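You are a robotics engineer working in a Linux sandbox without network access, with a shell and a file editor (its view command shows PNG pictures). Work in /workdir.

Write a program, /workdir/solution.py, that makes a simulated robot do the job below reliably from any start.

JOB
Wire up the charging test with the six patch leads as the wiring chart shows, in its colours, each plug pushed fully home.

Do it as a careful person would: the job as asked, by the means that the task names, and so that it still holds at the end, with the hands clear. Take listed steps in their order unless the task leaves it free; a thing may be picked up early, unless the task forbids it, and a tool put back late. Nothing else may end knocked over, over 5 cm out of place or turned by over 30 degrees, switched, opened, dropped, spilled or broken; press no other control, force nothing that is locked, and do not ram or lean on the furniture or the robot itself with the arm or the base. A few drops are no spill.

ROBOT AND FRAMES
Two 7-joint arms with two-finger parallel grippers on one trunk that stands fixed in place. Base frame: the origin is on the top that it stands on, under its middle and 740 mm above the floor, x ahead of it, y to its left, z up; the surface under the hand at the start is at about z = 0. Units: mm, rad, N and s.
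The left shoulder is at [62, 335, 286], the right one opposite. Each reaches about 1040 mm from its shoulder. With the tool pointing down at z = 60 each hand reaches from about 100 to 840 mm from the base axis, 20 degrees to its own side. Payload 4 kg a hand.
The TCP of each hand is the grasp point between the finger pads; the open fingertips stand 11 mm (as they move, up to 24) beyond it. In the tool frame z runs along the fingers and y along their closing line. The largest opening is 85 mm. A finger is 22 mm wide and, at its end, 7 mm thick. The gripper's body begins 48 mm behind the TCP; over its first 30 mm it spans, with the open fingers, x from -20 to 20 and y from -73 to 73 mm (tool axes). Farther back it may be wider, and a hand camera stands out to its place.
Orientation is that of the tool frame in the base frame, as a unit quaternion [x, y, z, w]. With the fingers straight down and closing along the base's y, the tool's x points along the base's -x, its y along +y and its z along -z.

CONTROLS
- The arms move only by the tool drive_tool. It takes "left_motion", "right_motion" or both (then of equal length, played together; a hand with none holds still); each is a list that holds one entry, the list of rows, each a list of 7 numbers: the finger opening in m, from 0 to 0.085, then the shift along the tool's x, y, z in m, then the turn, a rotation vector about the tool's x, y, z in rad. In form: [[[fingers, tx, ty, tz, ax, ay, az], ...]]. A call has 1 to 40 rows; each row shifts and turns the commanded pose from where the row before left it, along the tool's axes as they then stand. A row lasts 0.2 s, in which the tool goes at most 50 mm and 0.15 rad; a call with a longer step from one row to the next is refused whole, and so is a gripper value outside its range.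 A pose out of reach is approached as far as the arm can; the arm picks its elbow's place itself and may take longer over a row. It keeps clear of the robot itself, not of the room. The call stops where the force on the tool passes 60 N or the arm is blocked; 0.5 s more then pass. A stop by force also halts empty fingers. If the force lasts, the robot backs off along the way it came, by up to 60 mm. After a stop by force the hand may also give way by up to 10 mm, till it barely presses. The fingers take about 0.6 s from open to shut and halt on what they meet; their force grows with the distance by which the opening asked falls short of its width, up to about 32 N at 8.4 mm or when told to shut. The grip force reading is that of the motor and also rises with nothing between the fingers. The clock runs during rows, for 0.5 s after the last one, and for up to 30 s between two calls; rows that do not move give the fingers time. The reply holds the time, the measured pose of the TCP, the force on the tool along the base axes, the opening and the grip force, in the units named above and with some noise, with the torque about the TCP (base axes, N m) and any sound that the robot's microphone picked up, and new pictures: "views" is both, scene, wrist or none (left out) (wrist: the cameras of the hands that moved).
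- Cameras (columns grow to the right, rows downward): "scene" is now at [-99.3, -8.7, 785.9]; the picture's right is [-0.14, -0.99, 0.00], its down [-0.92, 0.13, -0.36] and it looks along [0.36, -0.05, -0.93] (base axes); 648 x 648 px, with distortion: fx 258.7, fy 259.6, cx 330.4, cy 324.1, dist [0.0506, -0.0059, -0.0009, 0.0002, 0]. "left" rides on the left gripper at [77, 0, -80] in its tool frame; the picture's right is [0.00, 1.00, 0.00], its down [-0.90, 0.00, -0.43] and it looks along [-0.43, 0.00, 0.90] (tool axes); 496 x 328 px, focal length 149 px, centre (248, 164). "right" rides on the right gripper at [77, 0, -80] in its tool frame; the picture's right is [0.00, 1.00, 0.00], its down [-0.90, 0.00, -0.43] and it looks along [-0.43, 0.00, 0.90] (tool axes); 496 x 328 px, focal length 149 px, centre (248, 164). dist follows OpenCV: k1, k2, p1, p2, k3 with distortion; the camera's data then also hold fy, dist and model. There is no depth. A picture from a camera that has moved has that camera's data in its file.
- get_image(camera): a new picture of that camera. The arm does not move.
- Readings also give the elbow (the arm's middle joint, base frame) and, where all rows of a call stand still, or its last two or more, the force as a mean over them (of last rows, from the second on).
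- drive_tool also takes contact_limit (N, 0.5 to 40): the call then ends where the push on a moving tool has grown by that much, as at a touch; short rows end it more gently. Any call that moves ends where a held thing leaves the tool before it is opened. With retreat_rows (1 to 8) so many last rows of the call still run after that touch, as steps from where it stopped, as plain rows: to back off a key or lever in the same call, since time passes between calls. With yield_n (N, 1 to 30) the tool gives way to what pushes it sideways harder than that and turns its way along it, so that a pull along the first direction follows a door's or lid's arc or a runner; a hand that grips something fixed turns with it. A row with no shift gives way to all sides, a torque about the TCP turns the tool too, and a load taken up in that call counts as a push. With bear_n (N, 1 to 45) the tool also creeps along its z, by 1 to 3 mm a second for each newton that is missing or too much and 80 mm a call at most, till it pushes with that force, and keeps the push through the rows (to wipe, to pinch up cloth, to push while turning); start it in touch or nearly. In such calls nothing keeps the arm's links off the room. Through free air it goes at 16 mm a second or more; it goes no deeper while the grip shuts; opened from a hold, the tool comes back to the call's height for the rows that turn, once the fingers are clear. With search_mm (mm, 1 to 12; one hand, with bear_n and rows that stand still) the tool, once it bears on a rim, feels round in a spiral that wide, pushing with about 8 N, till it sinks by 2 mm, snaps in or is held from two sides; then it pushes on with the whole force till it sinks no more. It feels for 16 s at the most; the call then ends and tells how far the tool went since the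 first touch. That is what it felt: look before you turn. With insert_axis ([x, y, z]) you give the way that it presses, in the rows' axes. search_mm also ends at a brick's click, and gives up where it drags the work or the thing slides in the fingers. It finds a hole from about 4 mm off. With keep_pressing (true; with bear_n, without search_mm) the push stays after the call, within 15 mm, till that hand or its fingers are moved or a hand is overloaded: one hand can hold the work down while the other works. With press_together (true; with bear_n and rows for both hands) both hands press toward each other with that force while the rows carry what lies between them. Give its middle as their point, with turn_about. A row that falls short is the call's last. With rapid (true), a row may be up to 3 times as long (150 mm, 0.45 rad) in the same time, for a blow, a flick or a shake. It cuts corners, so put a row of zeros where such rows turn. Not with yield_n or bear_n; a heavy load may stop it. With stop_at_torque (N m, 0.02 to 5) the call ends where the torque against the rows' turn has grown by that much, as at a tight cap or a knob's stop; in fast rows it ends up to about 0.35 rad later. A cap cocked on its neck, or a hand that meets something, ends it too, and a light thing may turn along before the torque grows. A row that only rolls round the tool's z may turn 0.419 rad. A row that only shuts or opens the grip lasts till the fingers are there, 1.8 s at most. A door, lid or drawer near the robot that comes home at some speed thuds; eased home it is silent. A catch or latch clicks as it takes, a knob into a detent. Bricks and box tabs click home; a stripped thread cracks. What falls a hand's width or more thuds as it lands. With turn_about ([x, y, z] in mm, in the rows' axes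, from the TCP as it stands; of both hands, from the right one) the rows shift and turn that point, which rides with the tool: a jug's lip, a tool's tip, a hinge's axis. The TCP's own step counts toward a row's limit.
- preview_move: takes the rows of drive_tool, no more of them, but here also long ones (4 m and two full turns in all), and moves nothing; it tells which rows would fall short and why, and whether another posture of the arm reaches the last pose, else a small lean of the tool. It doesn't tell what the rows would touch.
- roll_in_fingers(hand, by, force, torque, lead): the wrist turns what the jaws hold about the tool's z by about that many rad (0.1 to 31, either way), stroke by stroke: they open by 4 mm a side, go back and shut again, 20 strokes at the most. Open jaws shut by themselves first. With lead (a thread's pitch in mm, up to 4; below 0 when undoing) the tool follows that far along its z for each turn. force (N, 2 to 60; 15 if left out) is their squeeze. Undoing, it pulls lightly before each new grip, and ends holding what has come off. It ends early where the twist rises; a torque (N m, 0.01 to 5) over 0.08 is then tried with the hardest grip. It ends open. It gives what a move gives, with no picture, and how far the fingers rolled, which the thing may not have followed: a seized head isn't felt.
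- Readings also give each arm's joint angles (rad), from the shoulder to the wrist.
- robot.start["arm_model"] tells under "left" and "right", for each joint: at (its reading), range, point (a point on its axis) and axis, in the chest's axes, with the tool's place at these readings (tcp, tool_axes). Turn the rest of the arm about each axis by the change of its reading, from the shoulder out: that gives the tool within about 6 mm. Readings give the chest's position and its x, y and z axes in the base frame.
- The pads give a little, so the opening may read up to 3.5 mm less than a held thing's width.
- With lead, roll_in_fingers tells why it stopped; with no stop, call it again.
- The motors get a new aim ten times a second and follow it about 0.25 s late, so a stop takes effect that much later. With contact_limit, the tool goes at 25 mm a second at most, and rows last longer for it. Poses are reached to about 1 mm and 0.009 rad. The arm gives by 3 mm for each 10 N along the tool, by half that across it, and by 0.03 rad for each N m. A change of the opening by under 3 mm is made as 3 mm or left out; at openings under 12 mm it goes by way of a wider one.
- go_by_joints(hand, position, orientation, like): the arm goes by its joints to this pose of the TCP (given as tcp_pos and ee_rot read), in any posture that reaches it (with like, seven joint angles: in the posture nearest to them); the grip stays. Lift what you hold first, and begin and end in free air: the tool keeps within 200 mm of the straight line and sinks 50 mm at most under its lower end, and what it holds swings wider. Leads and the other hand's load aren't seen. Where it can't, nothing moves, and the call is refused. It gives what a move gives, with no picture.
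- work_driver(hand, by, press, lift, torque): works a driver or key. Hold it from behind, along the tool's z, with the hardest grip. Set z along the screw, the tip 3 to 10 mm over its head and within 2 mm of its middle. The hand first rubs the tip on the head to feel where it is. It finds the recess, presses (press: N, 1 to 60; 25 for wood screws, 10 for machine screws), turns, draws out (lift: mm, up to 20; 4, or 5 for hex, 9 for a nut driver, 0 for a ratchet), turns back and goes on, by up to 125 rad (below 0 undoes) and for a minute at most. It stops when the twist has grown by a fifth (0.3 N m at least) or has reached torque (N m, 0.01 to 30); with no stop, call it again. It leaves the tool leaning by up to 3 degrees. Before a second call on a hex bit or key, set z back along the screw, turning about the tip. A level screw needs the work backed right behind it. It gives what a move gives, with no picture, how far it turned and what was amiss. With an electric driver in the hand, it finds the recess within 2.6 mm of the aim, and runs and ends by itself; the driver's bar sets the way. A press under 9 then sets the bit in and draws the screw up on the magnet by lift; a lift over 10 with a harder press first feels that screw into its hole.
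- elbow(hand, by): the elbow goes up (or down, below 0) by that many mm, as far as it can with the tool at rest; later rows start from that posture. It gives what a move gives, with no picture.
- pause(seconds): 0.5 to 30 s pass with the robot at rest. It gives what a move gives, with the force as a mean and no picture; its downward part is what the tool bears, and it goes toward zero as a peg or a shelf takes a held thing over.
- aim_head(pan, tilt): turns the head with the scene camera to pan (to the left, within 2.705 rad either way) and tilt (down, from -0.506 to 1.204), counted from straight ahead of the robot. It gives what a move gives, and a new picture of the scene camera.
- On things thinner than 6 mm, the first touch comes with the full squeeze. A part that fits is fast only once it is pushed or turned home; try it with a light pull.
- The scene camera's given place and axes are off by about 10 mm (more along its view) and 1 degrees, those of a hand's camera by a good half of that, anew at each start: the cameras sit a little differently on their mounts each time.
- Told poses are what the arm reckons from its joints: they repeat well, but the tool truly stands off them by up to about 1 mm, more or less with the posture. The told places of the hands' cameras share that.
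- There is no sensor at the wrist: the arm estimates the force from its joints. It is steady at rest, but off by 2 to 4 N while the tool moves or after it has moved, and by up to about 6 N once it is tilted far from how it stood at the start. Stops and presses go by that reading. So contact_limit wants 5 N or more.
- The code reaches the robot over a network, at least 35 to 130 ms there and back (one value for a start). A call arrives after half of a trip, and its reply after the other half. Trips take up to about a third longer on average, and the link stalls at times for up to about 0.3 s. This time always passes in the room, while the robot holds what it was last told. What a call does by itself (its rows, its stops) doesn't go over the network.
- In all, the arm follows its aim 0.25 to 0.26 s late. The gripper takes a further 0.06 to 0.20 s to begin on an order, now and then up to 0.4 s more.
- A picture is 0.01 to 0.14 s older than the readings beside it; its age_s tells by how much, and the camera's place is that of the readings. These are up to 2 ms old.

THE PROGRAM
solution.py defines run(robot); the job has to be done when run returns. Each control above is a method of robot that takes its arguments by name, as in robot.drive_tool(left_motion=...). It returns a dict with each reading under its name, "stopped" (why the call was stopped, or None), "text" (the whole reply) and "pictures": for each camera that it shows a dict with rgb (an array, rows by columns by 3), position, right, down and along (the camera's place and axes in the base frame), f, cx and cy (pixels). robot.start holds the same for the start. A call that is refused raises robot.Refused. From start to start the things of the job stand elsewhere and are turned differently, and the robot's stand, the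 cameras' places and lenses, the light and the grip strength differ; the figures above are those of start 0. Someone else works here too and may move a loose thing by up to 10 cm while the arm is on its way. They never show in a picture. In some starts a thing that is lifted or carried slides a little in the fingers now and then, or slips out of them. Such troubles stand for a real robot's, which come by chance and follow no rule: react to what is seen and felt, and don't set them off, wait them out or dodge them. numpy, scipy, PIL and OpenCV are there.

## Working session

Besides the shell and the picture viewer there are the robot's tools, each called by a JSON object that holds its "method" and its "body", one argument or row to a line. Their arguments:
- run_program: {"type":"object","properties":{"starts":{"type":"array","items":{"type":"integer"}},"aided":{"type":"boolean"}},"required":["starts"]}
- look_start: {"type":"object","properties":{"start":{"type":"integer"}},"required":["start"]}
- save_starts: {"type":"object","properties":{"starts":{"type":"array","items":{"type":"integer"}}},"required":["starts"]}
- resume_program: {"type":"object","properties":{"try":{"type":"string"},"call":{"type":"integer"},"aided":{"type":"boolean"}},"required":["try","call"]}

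Start 0 reads:
time_s: 0.0
left_tcp_pos: [541.9, 44.9, 294.9]
left_ee_rot: [0.0, 1.0, 0.0, 0.001]
left_ft_force: [0.0, 0.0, 0.0]
left_wrist_torque: [0.0, 0.0, 0.0]
left_gripper_width: 85.2
left_gripper_force: 0.0
left_joint angles: [0.367, 0.653, -0.356, 1.009, 0.215, 1.511, 2.473]
left_elbow: [299.1, 244.1, 621.0]
right_tcp_pos: [374.3, -267.0, 394.9]
right_ee_rot: [0.0, 1.0, 0.0, 0.0]
right_ft_force: [0.0, 0.0, 0.0]
right_wrist_torque: [0.0, 0.0, 0.0]
right_gripper_width: 85.2
right_gripper_force: 0.0
right_joint angles: [2.037, -0.442, 1.281, 1.59, 0.424, 1.677, 2.405]
right_elbow: [146.9, -481.1, 669.0]
chest position: [-0.1, 0.1, 285.7]
chest axes: [[1.0, 0.0, 0.0], [0.0, 1.0, 0.0], [0.0, 0.0, 1.0]]
head pan, tilt: [-0.143, 1.201]
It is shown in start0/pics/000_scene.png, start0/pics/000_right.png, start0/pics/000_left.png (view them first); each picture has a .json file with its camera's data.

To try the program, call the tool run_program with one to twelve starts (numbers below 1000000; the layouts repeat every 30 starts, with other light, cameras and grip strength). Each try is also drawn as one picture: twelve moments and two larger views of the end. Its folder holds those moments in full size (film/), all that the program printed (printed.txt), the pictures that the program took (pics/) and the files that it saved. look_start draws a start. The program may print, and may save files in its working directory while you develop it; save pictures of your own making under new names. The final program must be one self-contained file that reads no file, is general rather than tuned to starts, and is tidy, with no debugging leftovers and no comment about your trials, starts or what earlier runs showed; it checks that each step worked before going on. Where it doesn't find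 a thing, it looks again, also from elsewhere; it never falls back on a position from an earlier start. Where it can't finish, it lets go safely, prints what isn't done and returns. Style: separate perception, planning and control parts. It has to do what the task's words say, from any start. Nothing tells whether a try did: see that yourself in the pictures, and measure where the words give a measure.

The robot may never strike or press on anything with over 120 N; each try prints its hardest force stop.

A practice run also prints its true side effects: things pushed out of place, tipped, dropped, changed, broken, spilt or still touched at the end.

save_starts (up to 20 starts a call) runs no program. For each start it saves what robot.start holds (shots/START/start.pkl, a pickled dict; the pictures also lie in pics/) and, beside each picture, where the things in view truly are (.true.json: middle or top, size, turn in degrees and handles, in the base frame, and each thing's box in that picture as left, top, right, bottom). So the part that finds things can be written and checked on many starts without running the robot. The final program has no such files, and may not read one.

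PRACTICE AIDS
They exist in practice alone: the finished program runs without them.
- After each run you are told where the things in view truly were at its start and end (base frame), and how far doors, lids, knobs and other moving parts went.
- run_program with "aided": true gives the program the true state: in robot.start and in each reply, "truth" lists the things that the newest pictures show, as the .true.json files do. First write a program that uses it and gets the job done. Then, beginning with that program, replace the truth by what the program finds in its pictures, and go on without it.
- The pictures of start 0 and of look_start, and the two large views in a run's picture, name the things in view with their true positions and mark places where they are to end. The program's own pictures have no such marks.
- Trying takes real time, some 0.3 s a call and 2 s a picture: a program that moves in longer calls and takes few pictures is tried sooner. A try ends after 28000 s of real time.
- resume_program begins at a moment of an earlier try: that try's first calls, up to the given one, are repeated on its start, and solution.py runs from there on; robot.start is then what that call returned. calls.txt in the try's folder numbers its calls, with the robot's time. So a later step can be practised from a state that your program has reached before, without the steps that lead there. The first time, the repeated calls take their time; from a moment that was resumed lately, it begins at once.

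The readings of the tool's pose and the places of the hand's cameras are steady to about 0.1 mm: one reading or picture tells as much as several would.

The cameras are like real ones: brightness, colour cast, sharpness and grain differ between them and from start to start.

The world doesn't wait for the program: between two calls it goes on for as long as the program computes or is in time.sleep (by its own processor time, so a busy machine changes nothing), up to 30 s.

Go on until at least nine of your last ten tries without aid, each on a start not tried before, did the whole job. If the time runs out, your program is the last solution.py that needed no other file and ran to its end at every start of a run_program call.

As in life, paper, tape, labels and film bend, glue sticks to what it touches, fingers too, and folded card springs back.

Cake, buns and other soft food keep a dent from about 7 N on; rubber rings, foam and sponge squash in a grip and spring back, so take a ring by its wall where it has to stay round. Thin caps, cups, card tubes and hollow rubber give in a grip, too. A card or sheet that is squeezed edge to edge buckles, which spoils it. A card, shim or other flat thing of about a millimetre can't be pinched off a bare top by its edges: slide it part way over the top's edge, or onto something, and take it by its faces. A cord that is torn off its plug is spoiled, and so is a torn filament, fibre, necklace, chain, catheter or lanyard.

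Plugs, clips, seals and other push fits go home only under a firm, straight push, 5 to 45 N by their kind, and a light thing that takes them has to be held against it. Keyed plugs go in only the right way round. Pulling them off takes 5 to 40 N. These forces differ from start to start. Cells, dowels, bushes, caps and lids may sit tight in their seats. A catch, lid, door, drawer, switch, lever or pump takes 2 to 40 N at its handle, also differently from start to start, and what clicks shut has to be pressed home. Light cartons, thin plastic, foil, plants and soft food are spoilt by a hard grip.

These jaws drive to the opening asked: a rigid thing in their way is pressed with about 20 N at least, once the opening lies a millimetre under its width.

```bash
cd /workdir; ls -laR . | head -50; cat start0/pics/*.json; nproc; free -g; python3 -V; pip list 2>/dev/null
```

```text
.:
total 16
drwxr-xr-x  4 agent agent 4096 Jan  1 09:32 .
drwxr-xr-x 22 root  root  4096 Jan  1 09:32 ..
drwxr-xr-x  2 agent agent 4096 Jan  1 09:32 pics
drwxr-xr-x  3 agent agent 4096 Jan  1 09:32 start0

./pics:
total 8
drwxr-xr-x 2 agent agent 4096 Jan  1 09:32 .
drwxr-xr-x 4 agent agent 4096 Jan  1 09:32 ..

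./start0:
total 12
drwxr-xr-x 3 agent agent 4096 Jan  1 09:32 .
drwxr-xr-x 4 agent agent 4096 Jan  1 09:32 ..
drwxr-xr-x 2 agent agent 4096 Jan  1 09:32 pics

./start0/pics:
total 1152
drwxr-xr-x 2 agent agent   4096 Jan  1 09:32 .
drwxr-xr-x 3 agent agent   4096 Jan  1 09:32 ..
-rw-r--r-- 1 agent agent    192 Jan  1  1970 000_left.json
-rw-r--r-- 1 agent agent 247480 Jan  1  1970 000_left.png
-rw-r--r-- 1 agent agent    194 Jan  1  1970 000_right.json
-rw-r--r-- 1 agent agent 278518 Jan  1  1970 000_right.png
-rw-r--r-- 1 agent agent    272 Jan  1  1970 000_scene.json
-rw-r--r-- 1 agent agent 630236 Jan  1  1970 000_scene.png
{"position": [464.9, 44.5, 374.7], "right": [-0.0015, 1.0, -0.0015], "down": [0.9023, 0.002, 0.4313], "along": [0.4313, -0.0006, -0.9023], "f": 149.0, "cx": 248.0, "cy": 164.0, "age_s": 0.048}{"position": [297.1, -267.0, 475.3], "right": [-0.0003, 1.0, -0.0017], "down": [0.9029, 0.001, 0.4299], "along": [0.4299, -0.0014, -0.9029], "f": 149.0, "cx": 248.0, "cy": 164.0, "age_s": 0.031}{"position": [-99.3, -8.7, 785.9], "right": [-0.1427, -0.9898, 0.0], "down": [-0.9225, 0.133, -0.3624], "along": [0.3587, -0.0517, -0.932], "f": 258.7, "cx": 330.4, "cy": 324.1, "fy": 259.6, "dist": [0.0506, -0.0059, -0.0009, 0.0002, 0], "model": "radial", "age_s": 0.033}2
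               total        used        free      shared  buff/cache   available
Mem:               3           0           3           0           0           3
Swap:              0           0           0
Python 3.13.15
```

View /workdir/start0/pics/000_scene.png

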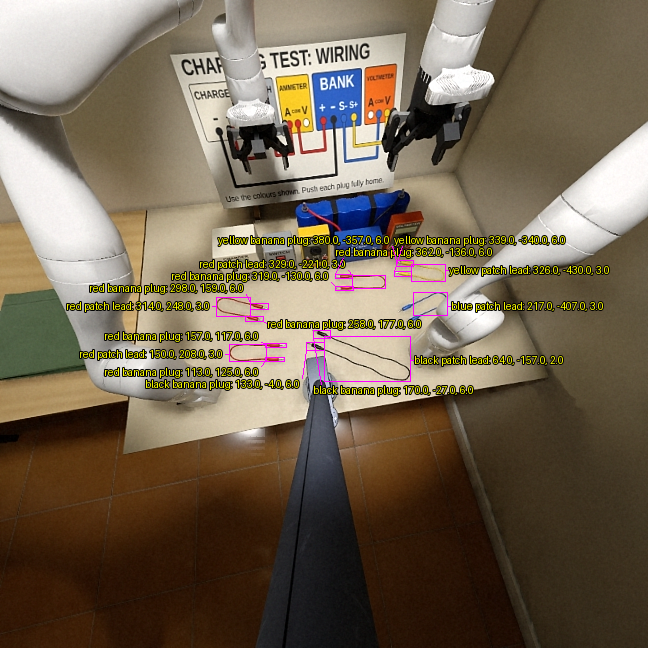

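View /workdir/start0/pics/000_right.png

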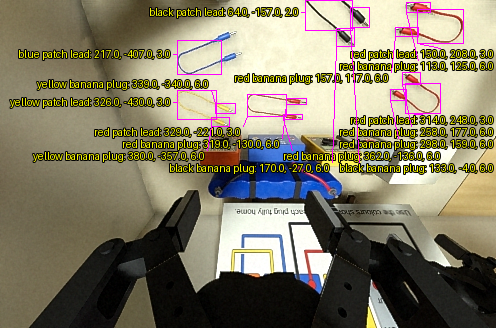

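View /workdir/start0/pics/000_left.png

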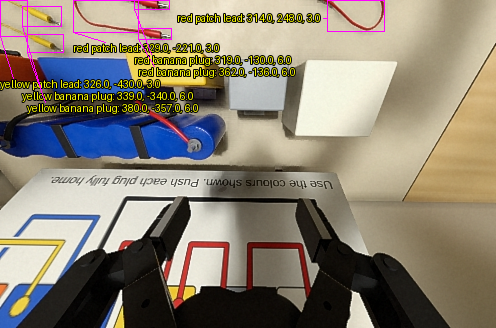

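{"method": "save_starts", "body": {
  "starts": [0,1,2,3,4,5,6,7,8,9,10,11,12,13,14,15,16,17,18,19]
}}

```text
shots/0: start.pkl, pics/000_scene.true.json, pics/000_right.true.json, pics/000_left.true.json
shots/1: start.pkl, pics/000_scene.true.json, pics/000_right.true.json, pics/000_left.true.json
shots/2: start.pkl, pics/000_scene.true.json, pics/000_right.true.json, pics/000_left.true.json
shots/3: start.pkl, pics/000_scene.true.json, pics/000_right.true.json, pics/000_left.true.json
shots/4: start.pkl, pics/000_scene.true.json, pics/000_right.true.json, pics/000_left.true.json
shots/5: start.pkl, pics/000_scene.true.json, pics/000_right.true.json, pics/000_left.true.json
shots/6: start.pkl, pics/000_scene.true.json, pics/000_right.true.json, pics/000_left.true.json
shots/7: start.pkl, pics/000_scene.true.json, pics/000_right.true.json, pics/000_left.true.json
shots/8: start.pkl, pics/000_scene.true.json, pics/000_right.true.json, pics/000_left.true.json
shots/9: start.pkl, pics/000_scene.true.json, pics/000_right.true.json, pics/000_left.true.json
shots/10: start.pkl, pics/000_scene.true.json, pics/000_right.true.json, pics/000_left.true.json
shots/11: start.pkl, pics/000_scene.true.json, pics/000_right.true.json, pics/000_left.true.json
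shots/12: start.pkl, pics/000_scene.true.json, pics/000_right.true.json, pics/000_left.true.json
shots/13: start.pkl, pics/000_scene.true.json, pics/000_right.true.json, pics/000_left.true.json
shots/14: start.pkl, pics/000_scene.true.json, pics/000_right.true.json, pics/000_left.true.json
shots/15: start.pkl, pics/000_scene.true.json, pics/000_right.true.json, pics/000_left.true.json
shots/16: start.pkl, pics/000_scene.true.json, pics/000_right.true.json, pics/000_left.true.json
shots/17: start.pkl, pics/000_scene.true.json, pics/000_right.true.json, pics/000_left.true.json
shots/18: start.pkl, pics/000_scene.true.json, pics/000_right.true.json, pics/000_left.true.json
shots/19: start.pkl, pics/000_scene.true.json, pics/000_right.true.json, pics/000_left.true.json
```

{"method": "look_start", "body": {
  "start": 1
}}

```text
time_s: 0.0
left_tcp_pos: [363.1, 98.6, 380.0]
left_ee_rot: [-0.001, 1.0, 0.0, 0.0]
left_ft_force: [0.0, 0.0, 0.0]
left_wrist_torque: [0.0, 0.0, 0.0]
left_gripper_width: 85.1
left_gripper_force: 0.1
left_joint angles: [0.318, 0.185, -0.412, 1.436, 0.073, 1.536, 2.414]
left_elbow: [133.0, 311.9, 700.1]
right_tcp_pos: [385.2, -251.4, 384.4]
right_ee_rot: [0.001, 1.0, 0.0, 0.0]
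right_ft_force: [0.0, 0.0, 0.0]
right_wrist_torque: [0.0, 0.0, 0.0]
right_gripper_width: 85.1
right_gripper_force: 0.0
right_joint angles: [-0.89, 0.387, -1.599, 1.534, 0.389, 1.614, 2.449]
right_elbow: [147.0, -457.0, 678.1]
chest position: [0.2, 0.1, 285.7]
chest axes: [[1.0, -0.0002, 0.0], [0.0002, 1.0, 0.0], [0.0, 0.0, 1.0]]
head pan, tilt: [-0.119, 1.002]
pictures: runs/002_start1/pics/000_scene.png, runs/002_start1/pics/000_right.png, runs/002_start1/pics/000_left.png
```

{"method": "save_starts", "body": {
  "starts": [20,21,22,23,24,25,26,27,28,29,30,31,32,33,34,35,36,37,38,39]
}}

```text
shots/20: start.pkl, pics/000_scene.true.json, pics/000_right.true.json, pics/000_left.true.json
shots/21: start.pkl, pics/000_scene.true.json, pics/000_right.true.json, pics/000_left.true.json
shots/22: start.pkl, pics/000_scene.true.json, pics/000_right.true.json, pics/000_left.true.json
shots/23: start.pkl, pics/000_scene.true.json, pics/000_right.true.json, pics/000_left.true.json
shots/24: start.pkl, pics/000_scene.true.json, pics/000_right.true.json, pics/000_left.true.json
shots/25: start.pkl, pics/000_scene.true.json, pics/000_right.true.json, pics/000_left.true.json
shots/26: start.pkl, pics/000_scene.true.json, pics/000_right.true.json, pics/000_left.true.json
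shots/27: start.pkl, pics/000_scene.true.json, pics/000_right.true.json, pics/000_left.true.json
shots/28: start.pkl, pics/000_scene.true.json, pics/000_right.true.json, pics/000_left.true.json
shots/29: start.pkl, pics/000_scene.true.json, pics/000_right.true.json, pics/000_left.true.json
shots/30: start.pkl, pics/000_scene.true.json, pics/000_right.true.json, pics/000_left.true.json
shots/31: start.pkl, pics/000_scene.true.json, pics/000_right.true.json, pics/000_left.true.json
shots/32: start.pkl, pics/000_scene.true.json, pics/000_right.true.json, pics/000_left.true.json
shots/33: start.pkl, pics/000_scene.true.json, pics/000_right.true.json, pics/000_left.true.json
shots/34: start.pkl, pics/000_scene.true.json, pics/000_right.true.json, pics/000_left.true.json
shots/35: start.pkl, pics/000_scene.true.json, pics/000_right.true.json, pics/000_left.true.json
shots/36: start.pkl, pics/000_scene.true.json, pics/000_right.true.json, pics/000_left.true.json
shots/37: start.pkl, pics/000_scene.true.json, pics/000_right.true.json, pics/000_left.true.json
shots/38: start.pkl, pics/000_scene.true.json, pics/000_right.true.json, pics/000_left.true.json
shots/39: start.pkl, pics/000_scene.true.json, pics/000_right.true.json, pics/000_left.true.json
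```

```bash
cd /workdir; ls -R shots/0; cat shots/0/pics/000_scene.true.json; echo; cat shots/0/pics/000_left.true.json; python3 -c "
import pickle
d=pickle.load(open('shots/0/start.pkl','rb'))
for k,v in d.items():
    if k=='pictures':
        for c,p in v.items(): print(c,{a:(b if a!='rgb' else b.shape) for a,b in p.items()})
    else: print(k,':',v)
"; python3 -c "
import cv2,scipy,numpy,PIL;print(cv2.__version__,scipy.__version__,numpy.__version__,PIL.__version__)"; python3 -c "import matplotlib"; python3 -c "import torch"; python3 -c "import sklearn"; which gcc g++ cc
```

```text
shots/0:
pics
start.pkl

shots/0/pics:
000_left.json
000_left.png
000_left.true.json
000_right.json
000_right.png
000_right.true.json
000_scene.json
000_scene.png
000_scene.true.json
{"time_s": 0.0, "things": [{"name": "red patch lead", "centre": [150.0, 208.0, 3.0], "corners": [[171.0, 251.0, 2.0], [144.0, 254.0, 2.0], [118.0, 152.0, 6.0], [161.0, 145.0, 6.0]], "top_z": 6.0, "box": [229, 344, 266, 361]}, {"name": "red banana plug", "centre": [113.0, 125.0, 6.0], "size": [12.0, 12.0, 60.0], "yaw": 8.0, "tilt": 90, "foot_top_z": [0.0, 12.0], "box": [265, 357, 284, 361]}, {"name": "red banana plug", "centre": [157.0, 117.0, 6.0], "size": [12.0, 12.0, 60.0], "yaw": 156.0, "tilt": 90, "foot_top_z": [0.0, 12.0], "box": [265, 343, 286, 347]}, {"name": "red patch lead", "centre": [314.0, 248.0, 3.0], "corners": [[346.0, 285.0, 2.0], [321.0, 294.0, 2.0], [269.0, 203.0, 6.0], [309.0, 185.0, 6.0]], "top_z": 6.0, "box": [216, 297, 250, 316]}, {"name": "red banana plug", "centre": [258.0, 177.0, 6.0], "size": [12.0, 12.0, 60.0], "yaw": -7.0, "tilt": 90, "foot_top_z": [0.0, 12.0], "box": [245, 316, 263, 321]}, {"name": "red banana plug", "centre": [298.0, 159.0, 6.0], "size": [12.0, 12.0, 60.0], "yaw":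 141.0, "tilt": 90, "foot_top_z": [0.0, 12.0], "box": [250, 303, 268, 309]}, {"name": "red patch lead", "centre": [329.0, -221.0, 3.0], "corners": [[359.0, -164.0, 6.0], [315.0, -158.0, 6.0], [303.0, -263.0, 2.0], [338.0, -269.0, 2.0]], "top_z": 6.0, "box": [352, 275, 385, 288]}, {"name": "red banana plug", "centre": [319.0, -130.0, 6.0], "size": [12.0, 12.0, 60.0], "yaw": 33.0, "tilt": 90, "foot_top_z": [0.0, 12.0], "box": [335, 286, 353, 290]}, {"name": "red banana plug", "centre": [362.0, -136.0, 6.0], "size": [12.0, 12.0, 60.0], "yaw": 142.0, "tilt": 90, "foot_top_z": [0.0, 12.0], "box": [335, 274, 352, 278]}, {"name": "black patch lead", "centre": [64.0, -157.0, 2.0], "corners": [[155.0, -51.0, 6.0], [118.0, -28.0, 6.0], [-12.0, -253.0, 2.0], [16.0, -270.0, 2.0]], "top_z": 6.0, "box": [324, 336, 410, 381]}, {"name": "black banana plug", "centre": [133.0, -4.0, 6.0], "size": [12.0, 12.0, 60.0], "yaw": -25.0, "tilt": 90, "foot_top_z": [0.0, 12.0], "box": [306, 342, 324, 350]}, {"name": "black banana plug", "centre": [170.0, -27.0, 6.0], "size": [12.0, 12.0, 60.0], "yaw": -26.0, "tilt": 90, "foot_top_z": [0.0, 12.0], "box": [313, 330, 330, 338]}, {"name": "yellow patch lead", "centre": [326.0, -430.0, 3.0], "corners": [[369.0, -383.0, 6.0], [328.0, -366.0, 6.0], [295.0, -466.0, 2.0], [325.0, -477.0, 2.0]], "top_z": 6.0, "box": [411, 264, 445, 281]}, {"name": "yellow banana plug", "centre": [339.0, -340.0, 6.0], "size": [12.0, 12.0, 60.0], "yaw": 134.0, "tilt": 90, "foot_top_z": [0.0, 12.0], "box": [394, 271, 411, 276]}, {"name": "yellow banana plug", "centre": [380.0, -357.0, 6.0], "size": [12.0, 12.0, 60.0], "yaw": 12.0, "tilt": 90, "foot_top_z": [0.0, 12.0], "box": [396, 260, 413, 266]}, {"name": "blue patch lead", "centre": [217.0, -407.0, 3.0], "corners": [[246.0,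 -447.0, 2.0], [220.0, -343.0, 6.0], [178.0, -356.0, 6.0], [217.0, -458.0, 2.0]], "top_z": 6.0, "box": [413, 292, 447, 315]}]}
{"time_s": 0.0, "things": [{"name": "red patch lead", "centre": [150.0, 208.0, 3.0], "corners": [[171.0, 251.0, 2.0], [144.0, 254.0, 2.0], [118.0, 152.0, 6.0], [161.0, 145.0, 6.0]], "top_z": 6.0}, {"name": "red banana plug", "centre": [113.0, 125.0, 6.0], "size": [12.0, 12.0, 60.0], "yaw": 8.0, "tilt": 90, "foot_top_z": [0.0, 12.0]}, {"name": "red banana plug", "centre": [157.0, 117.0, 6.0], "size": [12.0, 12.0, 60.0], "yaw": 156.0, "tilt": 90, "foot_top_z": [0.0, 12.0]}, {"name": "red patch lead", "centre": [314.0, 248.0, 3.0], "corners": [[346.0, 285.0, 2.0], [321.0, 294.0, 2.0], [269.0, 203.0, 6.0], [309.0, 185.0, 6.0]], "top_z": 6.0, "box": [327, 0, 384, 31]}, {"name": "red banana plug", "centre": [258.0, 177.0, 6.0], "size": [12.0, 12.0, 60.0], "yaw": -7.0, "tilt": 90, "foot_top_z": [0.0, 12.0]}, {"name": "red banana plug", "centre": [298.0, 159.0, 6.0], "size": [12.0, 12.0, 60.0], "yaw": 141.0, "tilt": 90, "foot_top_z": [0.0, 12.0]}, {"name": "red patch lead", "centre": [329.0, -221.0, 3.0], "corners": [[359.0, -164.0, 6.0], [315.0, -158.0, 6.0], [303.0, -263.0, 2.0], [338.0, -269.0, 2.0]], "top_z": 6.0, "box": [73, 0, 138, 32]}, {"name": "red banana plug", "centre": [319.0, -130.0, 6.0], "size": [12.0, 12.0, 60.0], "yaw": 33.0, "tilt": 90, "foot_top_z": [0.0, 12.0], "box": [134, 0, 169, 9]}, {"name": "red banana plug", "centre": [362.0, -136.0, 6.0], "size": [12.0, 12.0, 60.0], "yaw": 142.0, "tilt": 90, "foot_top_z": [0.0, 12.0], "box": [138, 28, 171, 39]}, {"name": "black patch lead", "centre": [64.0, -157.0, 2.0], "corners": [[155.0, -51.0, 6.0], [118.0, -28.0, 6.0], [-12.0, -253.0, 2.0], [16.0, -270.0, 2.0]], "top_z": 6.0}, {"name": "black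 banana plug", "centre": [133.0, -4.0, 6.0], "size": [12.0, 12.0, 60.0], "yaw": -25.0, "tilt": 90, "foot_top_z": [0.0, 12.0]}, {"name": "black banana plug", "centre": [170.0, -27.0, 6.0], "size": [12.0, 12.0, 60.0], "yaw": -26.0, "tilt": 90, "foot_top_z": [0.0, 12.0]}, {"name": "yellow patch lead", "centre": [326.0, -430.0, 3.0], "corners": [[369.0, -383.0, 6.0], [328.0, -366.0, 6.0], [295.0, -466.0, 2.0], [325.0, -477.0, 2.0]], "top_z": 6.0, "box": [0, 0, 27, 36]}, {"name": "yellow banana plug", "centre": [339.0, -340.0, 6.0], "size": [12.0, 12.0, 60.0], "yaw": 134.0, "tilt": 90, "foot_top_z": [0.0, 12.0], "box": [22, 6, 61, 26]}, {"name": "yellow banana plug", "centre": [380.0, -357.0, 6.0], "size": [12.0, 12.0, 60.0], "yaw": 12.0, "tilt": 90, "foot_top_z": [0.0, 12.0], "box": [27, 34, 63, 52]}, {"name": "blue patch lead", "centre": [217.0, -407.0, 3.0], "corners": [[246.0, -447.0, 2.0], [220.0, -343.0, 6.0], [178.0, -356.0, 6.0], [217.0, -458.0, 2.0]], "top_z": 6.0}]}stopped : None
text : time_s: 0.0
left_tcp_pos: [541.9, 44.9, 294.9]
left_ee_rot: [0.0, 1.0, 0.0, 0.001]
left_ft_force: [0.0, 0.0, 0.0]
left_wrist_torque: [0.0, 0.0, 0.0]
left_gripper_width: 85.2
left_gripper_force: 0.0
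left_joint angles: [0.367, 0.653, -0.356, 1.009, 0.215, 1.511, 2.473]
left_elbow: [299.1, 244.1, 621.0]
right_tcp_pos: [374.3, -267.0, 394.9]
right_ee_rot: [0.0, 1.0, 0.0, 0.0]
right_ft_force: [0.0, 0.0, 0.0]
right_wrist_torque: [0.0, 0.0, 0.0]
right_gripper_width: 85.2
right_gripper_force: 0.0
right_joint angles: [2.037, -0.442, 1.281, 1.59, 0.424, 1.677, 2.405]
right_elbow: [146.9, -481.1, 669.0]
chest position: [-0.1, 0.1, 285.7]
chest axes: [[1.0, 0.0, 0.0], [0.0, 1.0, 0.0], [0.0, 0.0, 1.0]]
head pan, tilt: [-0.143, 1.201]
time_s : 0.0
left_tcp_pos : [541.9, 44.9, 294.9]
left_ee_rot : [0.0, 1.0, 0.0, 0.001]
left_ft_force : [0.0, 0.0, 0.0]
left_wrist_torque : [0.0, 0.0, 0.0]
left_gripper_width : 85.2
left_gripper_force : 0.0
left_joint angles : [0.367, 0.653, -0.356, 1.009, 0.215, 1.511, 2.473]
left_elbow : [299.1, 244.1, 621.0]
right_tcp_pos : [374.3, -267.0, 394.9]
right_ee_rot : [0.0, 1.0, 0.0, 0.0]
right_ft_force : [0.0, 0.0, 0.0]
right_wrist_torque : [0.0, 0.0, 0.0]
right_gripper_width : 85.2
right_gripper_force : 0.0
right_joint angles : [2.037, -0.442, 1.281, 1.59, 0.424, 1.677, 2.405]
right_elbow : [146.9, -481.1, 669.0]
chest position : [-0.1, 0.1, 285.7]
chest axes : [[1.0, 0.0, 0.0], [0.0, 1.0, 0.0], [0.0, 0.0, 1.0]]
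head pan, tilt : [-0.143, 1.201]
scene {'position': array([-99.3,  -8.7, 785.9]), 'right': array([-0.1427, -0.9898,  0.    ]), 'down': array([-0.9225,  0.133 , -0.3624]), 'along': array([ 0.3587, -0.0517, -0.932 ]), 'f': 258.7, 'cx': 330.4, 'cy': 324.1, 'fy': 259.6, 'dist': array([ 0.0506, -0.0059, -0.0009,  0.0002,  0.    ]), 'model': 'radial', 'age_s': 0.033, 'rgb': (648, 648, 3)}
right {'position': array([ 297.1, -267. ,  475.3]), 'right': array([-3.0e-04,  1.0e+00, -1.7e-03]), 'down': array([0.9029, 0.001 , 0.4299]), 'along': array([ 0.4299, -0.0014, -0.9029]), 'f': 149.0, 'cx': 248.0, 'cy': 164.0, 'age_s': 0.031, 'rgb': (328, 496, 3)}
left {'position': array([464.9,  44.5, 374.7]), 'right': array([-0.0015,  1.    , -0.0015]), 'down': array([0.9023, 0.002 , 0.4313]), 'along': array([ 4.313e-01, -6.000e-04, -9.023e-01]), 'f': 149.0, 'cx': 248.0, 'cy': 164.0, 'age_s': 0.048, 'rgb': (328, 496, 3)}
arm_model : {'left': {'at': [0.36739, 0.6531, -0.35587, 1.0081, 0.21415, 1.51163, 2.47383], 'range': [[-3.05433, 3.05433], [-2.19911, 2.19911], [-3.05433, 3.05433], [0.03491, 2.53073], [-3.05433, 3.05433], [-2.04204, 2.04204], [-3.05433, 3.05433]], 'point': [[60.0, 330.0, -128.3], [61.9, 335.0, 0.0], [183.5, 295.1, 167.1], [299.0, 244.2, 335.6], [458.7, 110.5, 324.8], [541.7, 45.0, 318.7], [541.8, 44.8, 151.2]], 'axis': [[0.0, 0.0, -1.0], [0.3591, 0.9333, 0.0], [0.5671, -0.2182, 0.7942], [0.5949, 0.7754, -0.2117], [0.7844, -0.6176, -0.0581], [0.6186, 0.7857, 0.0005], [0.0012, -0.0003, -1.0]], 'slides': [False, False, False, False, False, False, False], 'tcp': [542.0, 44.8, 9.2], 'tool_axes': [[-1.0, -0.0008, -0.0012], [-0.0008, 1.0, -0.0003], [0.0012, -0.0003, -1.0]]}, 'right': {'at': [2.03593, -0.44174, 1.28055, 1.58982, 0.42481, 1.67656, 2.40489], 'range': [[-3.05433, 3.05433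], [-2.19911, 2.19911], [-3.05433, 3.05433], [0.03491, 2.53073], [-3.05433, 3.05433], [-2.04204, 2.04204], [-3.05433, 3.05433]], 'point': [[60.0, -330.0, -128.3], [64.8, -327.6, 0.0], [110.8, -405.1, 190.2], [147.1, -481.4, 383.0], [296.5, -338.0, 407.6], [374.4, -267.1, 418.7], [374.3, -267.1, 251.2]], 'axis': [[0.0, 0.0, 1.0], [-0.8938, -0.4485, 0.0], [-0.1917, 0.3821, -0.904], [-0.6443, 0.6459, 0.4096], [-0.7366, -0.6681, -0.1052], [-0.6718, 0.7407, -0.0003], [0.0, 0.0005, 1.0]], 'slides': [False, False, False, False, False, False, False], 'tcp': [374.3, -267.1, 109.2], 'tool_axes': [[-1.0, 0.0001, 0.0], [0.0001, 1.0, -0.0005], [0.0, -0.0005, -1.0]]}}
4.12.0 1.16.1 2.3.5 12.3.0Traceback (most recent call last):
  File "<string>", line 1, in <module>
    import matplotlib
ModuleNotFoundError: No module named 'matplotlib'
Traceback (most recent call last):
  File "<string>", line 1, in <module>
    import torch
ModuleNotFoundError: No module named 'torch'
Traceback (most recent call last):
  File "<string>", line 1, in <module>
    import sklearn
ModuleNotFoundError: No module named 'sklearn'
which: no gcc in (/usr/local/sbin:/usr/local/bin:/usr/sbin:/usr/bin:/sbin:/bin)
which: no g++ in (/usr/local/sbin:/usr/local/bin:/usr/sbin:/usr/bin:/sbin:/bin)
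which: no cc in (/usr/local/sbin:/usr/local/bin:/usr/sbin:/usr/bin:/sbin:/bin)
```

View /workdir/runs/002_start1/pics/000_scene.png

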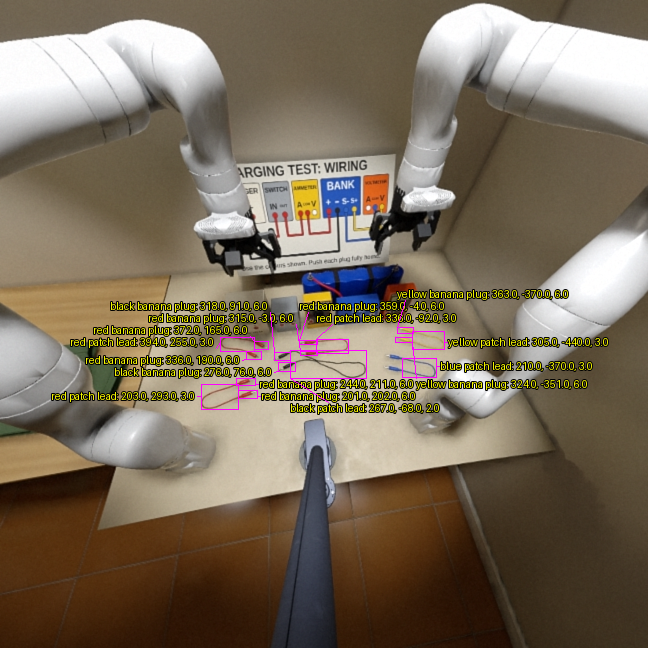

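```bash
cd /workdir; mkdir -p view; cat > mont.py <<'E'
import pickle,cv2,numpy as np,sys
def load(s): return pickle.load(open(f'shots/{s}/start.pkl','rb'))
def proj(p,P):
    P=np.atleast_2d(P).astype(float)-p['position']
    x=P@p['right'];y=P@p['down'];z=P@p['along']
    x=x/z;y=y/z
    if 'dist' in p:
        k1,k2,p1,p2,k3=p['dist'];r2=x*x+y*y
        d=1+k1*r2+k2*r2*r2+k3*r2**3
        x,y=x*d+2*p1*x*y+p2*(r2+2*x*x),y*d+p1*(r2+2*y*y)+2*p2*x*y
    return np.stack([p['f']*x+p['cx'],p.get('fy',p['f'])*y+p['cy']],1)
if __name__=='__main__':
  for g in range(5):
    ims=[]
    for s in range(g*6,g*6+6):
        p=load(s)['pictures']['scene']
        c=proj(p,[450,-50,50])[0].astype(int)
        im=p['rgb'][max(0,c[1]-190):max(0,c[1]-190)+320,c[0]-160:c[0]+160]
        im=cv2.resize(im,(640,640),interpolation=cv2.INTER_CUBIC)[:,:,::-1].copy()
        cv2.putText(im,str(s),(5,25),0,1,(0,255,0),2)
        ims.append(im)
    cv2.imwrite(f'view/m{g}.png',np.vstack([np.hstack(ims[:3]),np.hstack(ims[3:])]))
E
python3 mont.py
```

```text
(no output)
```

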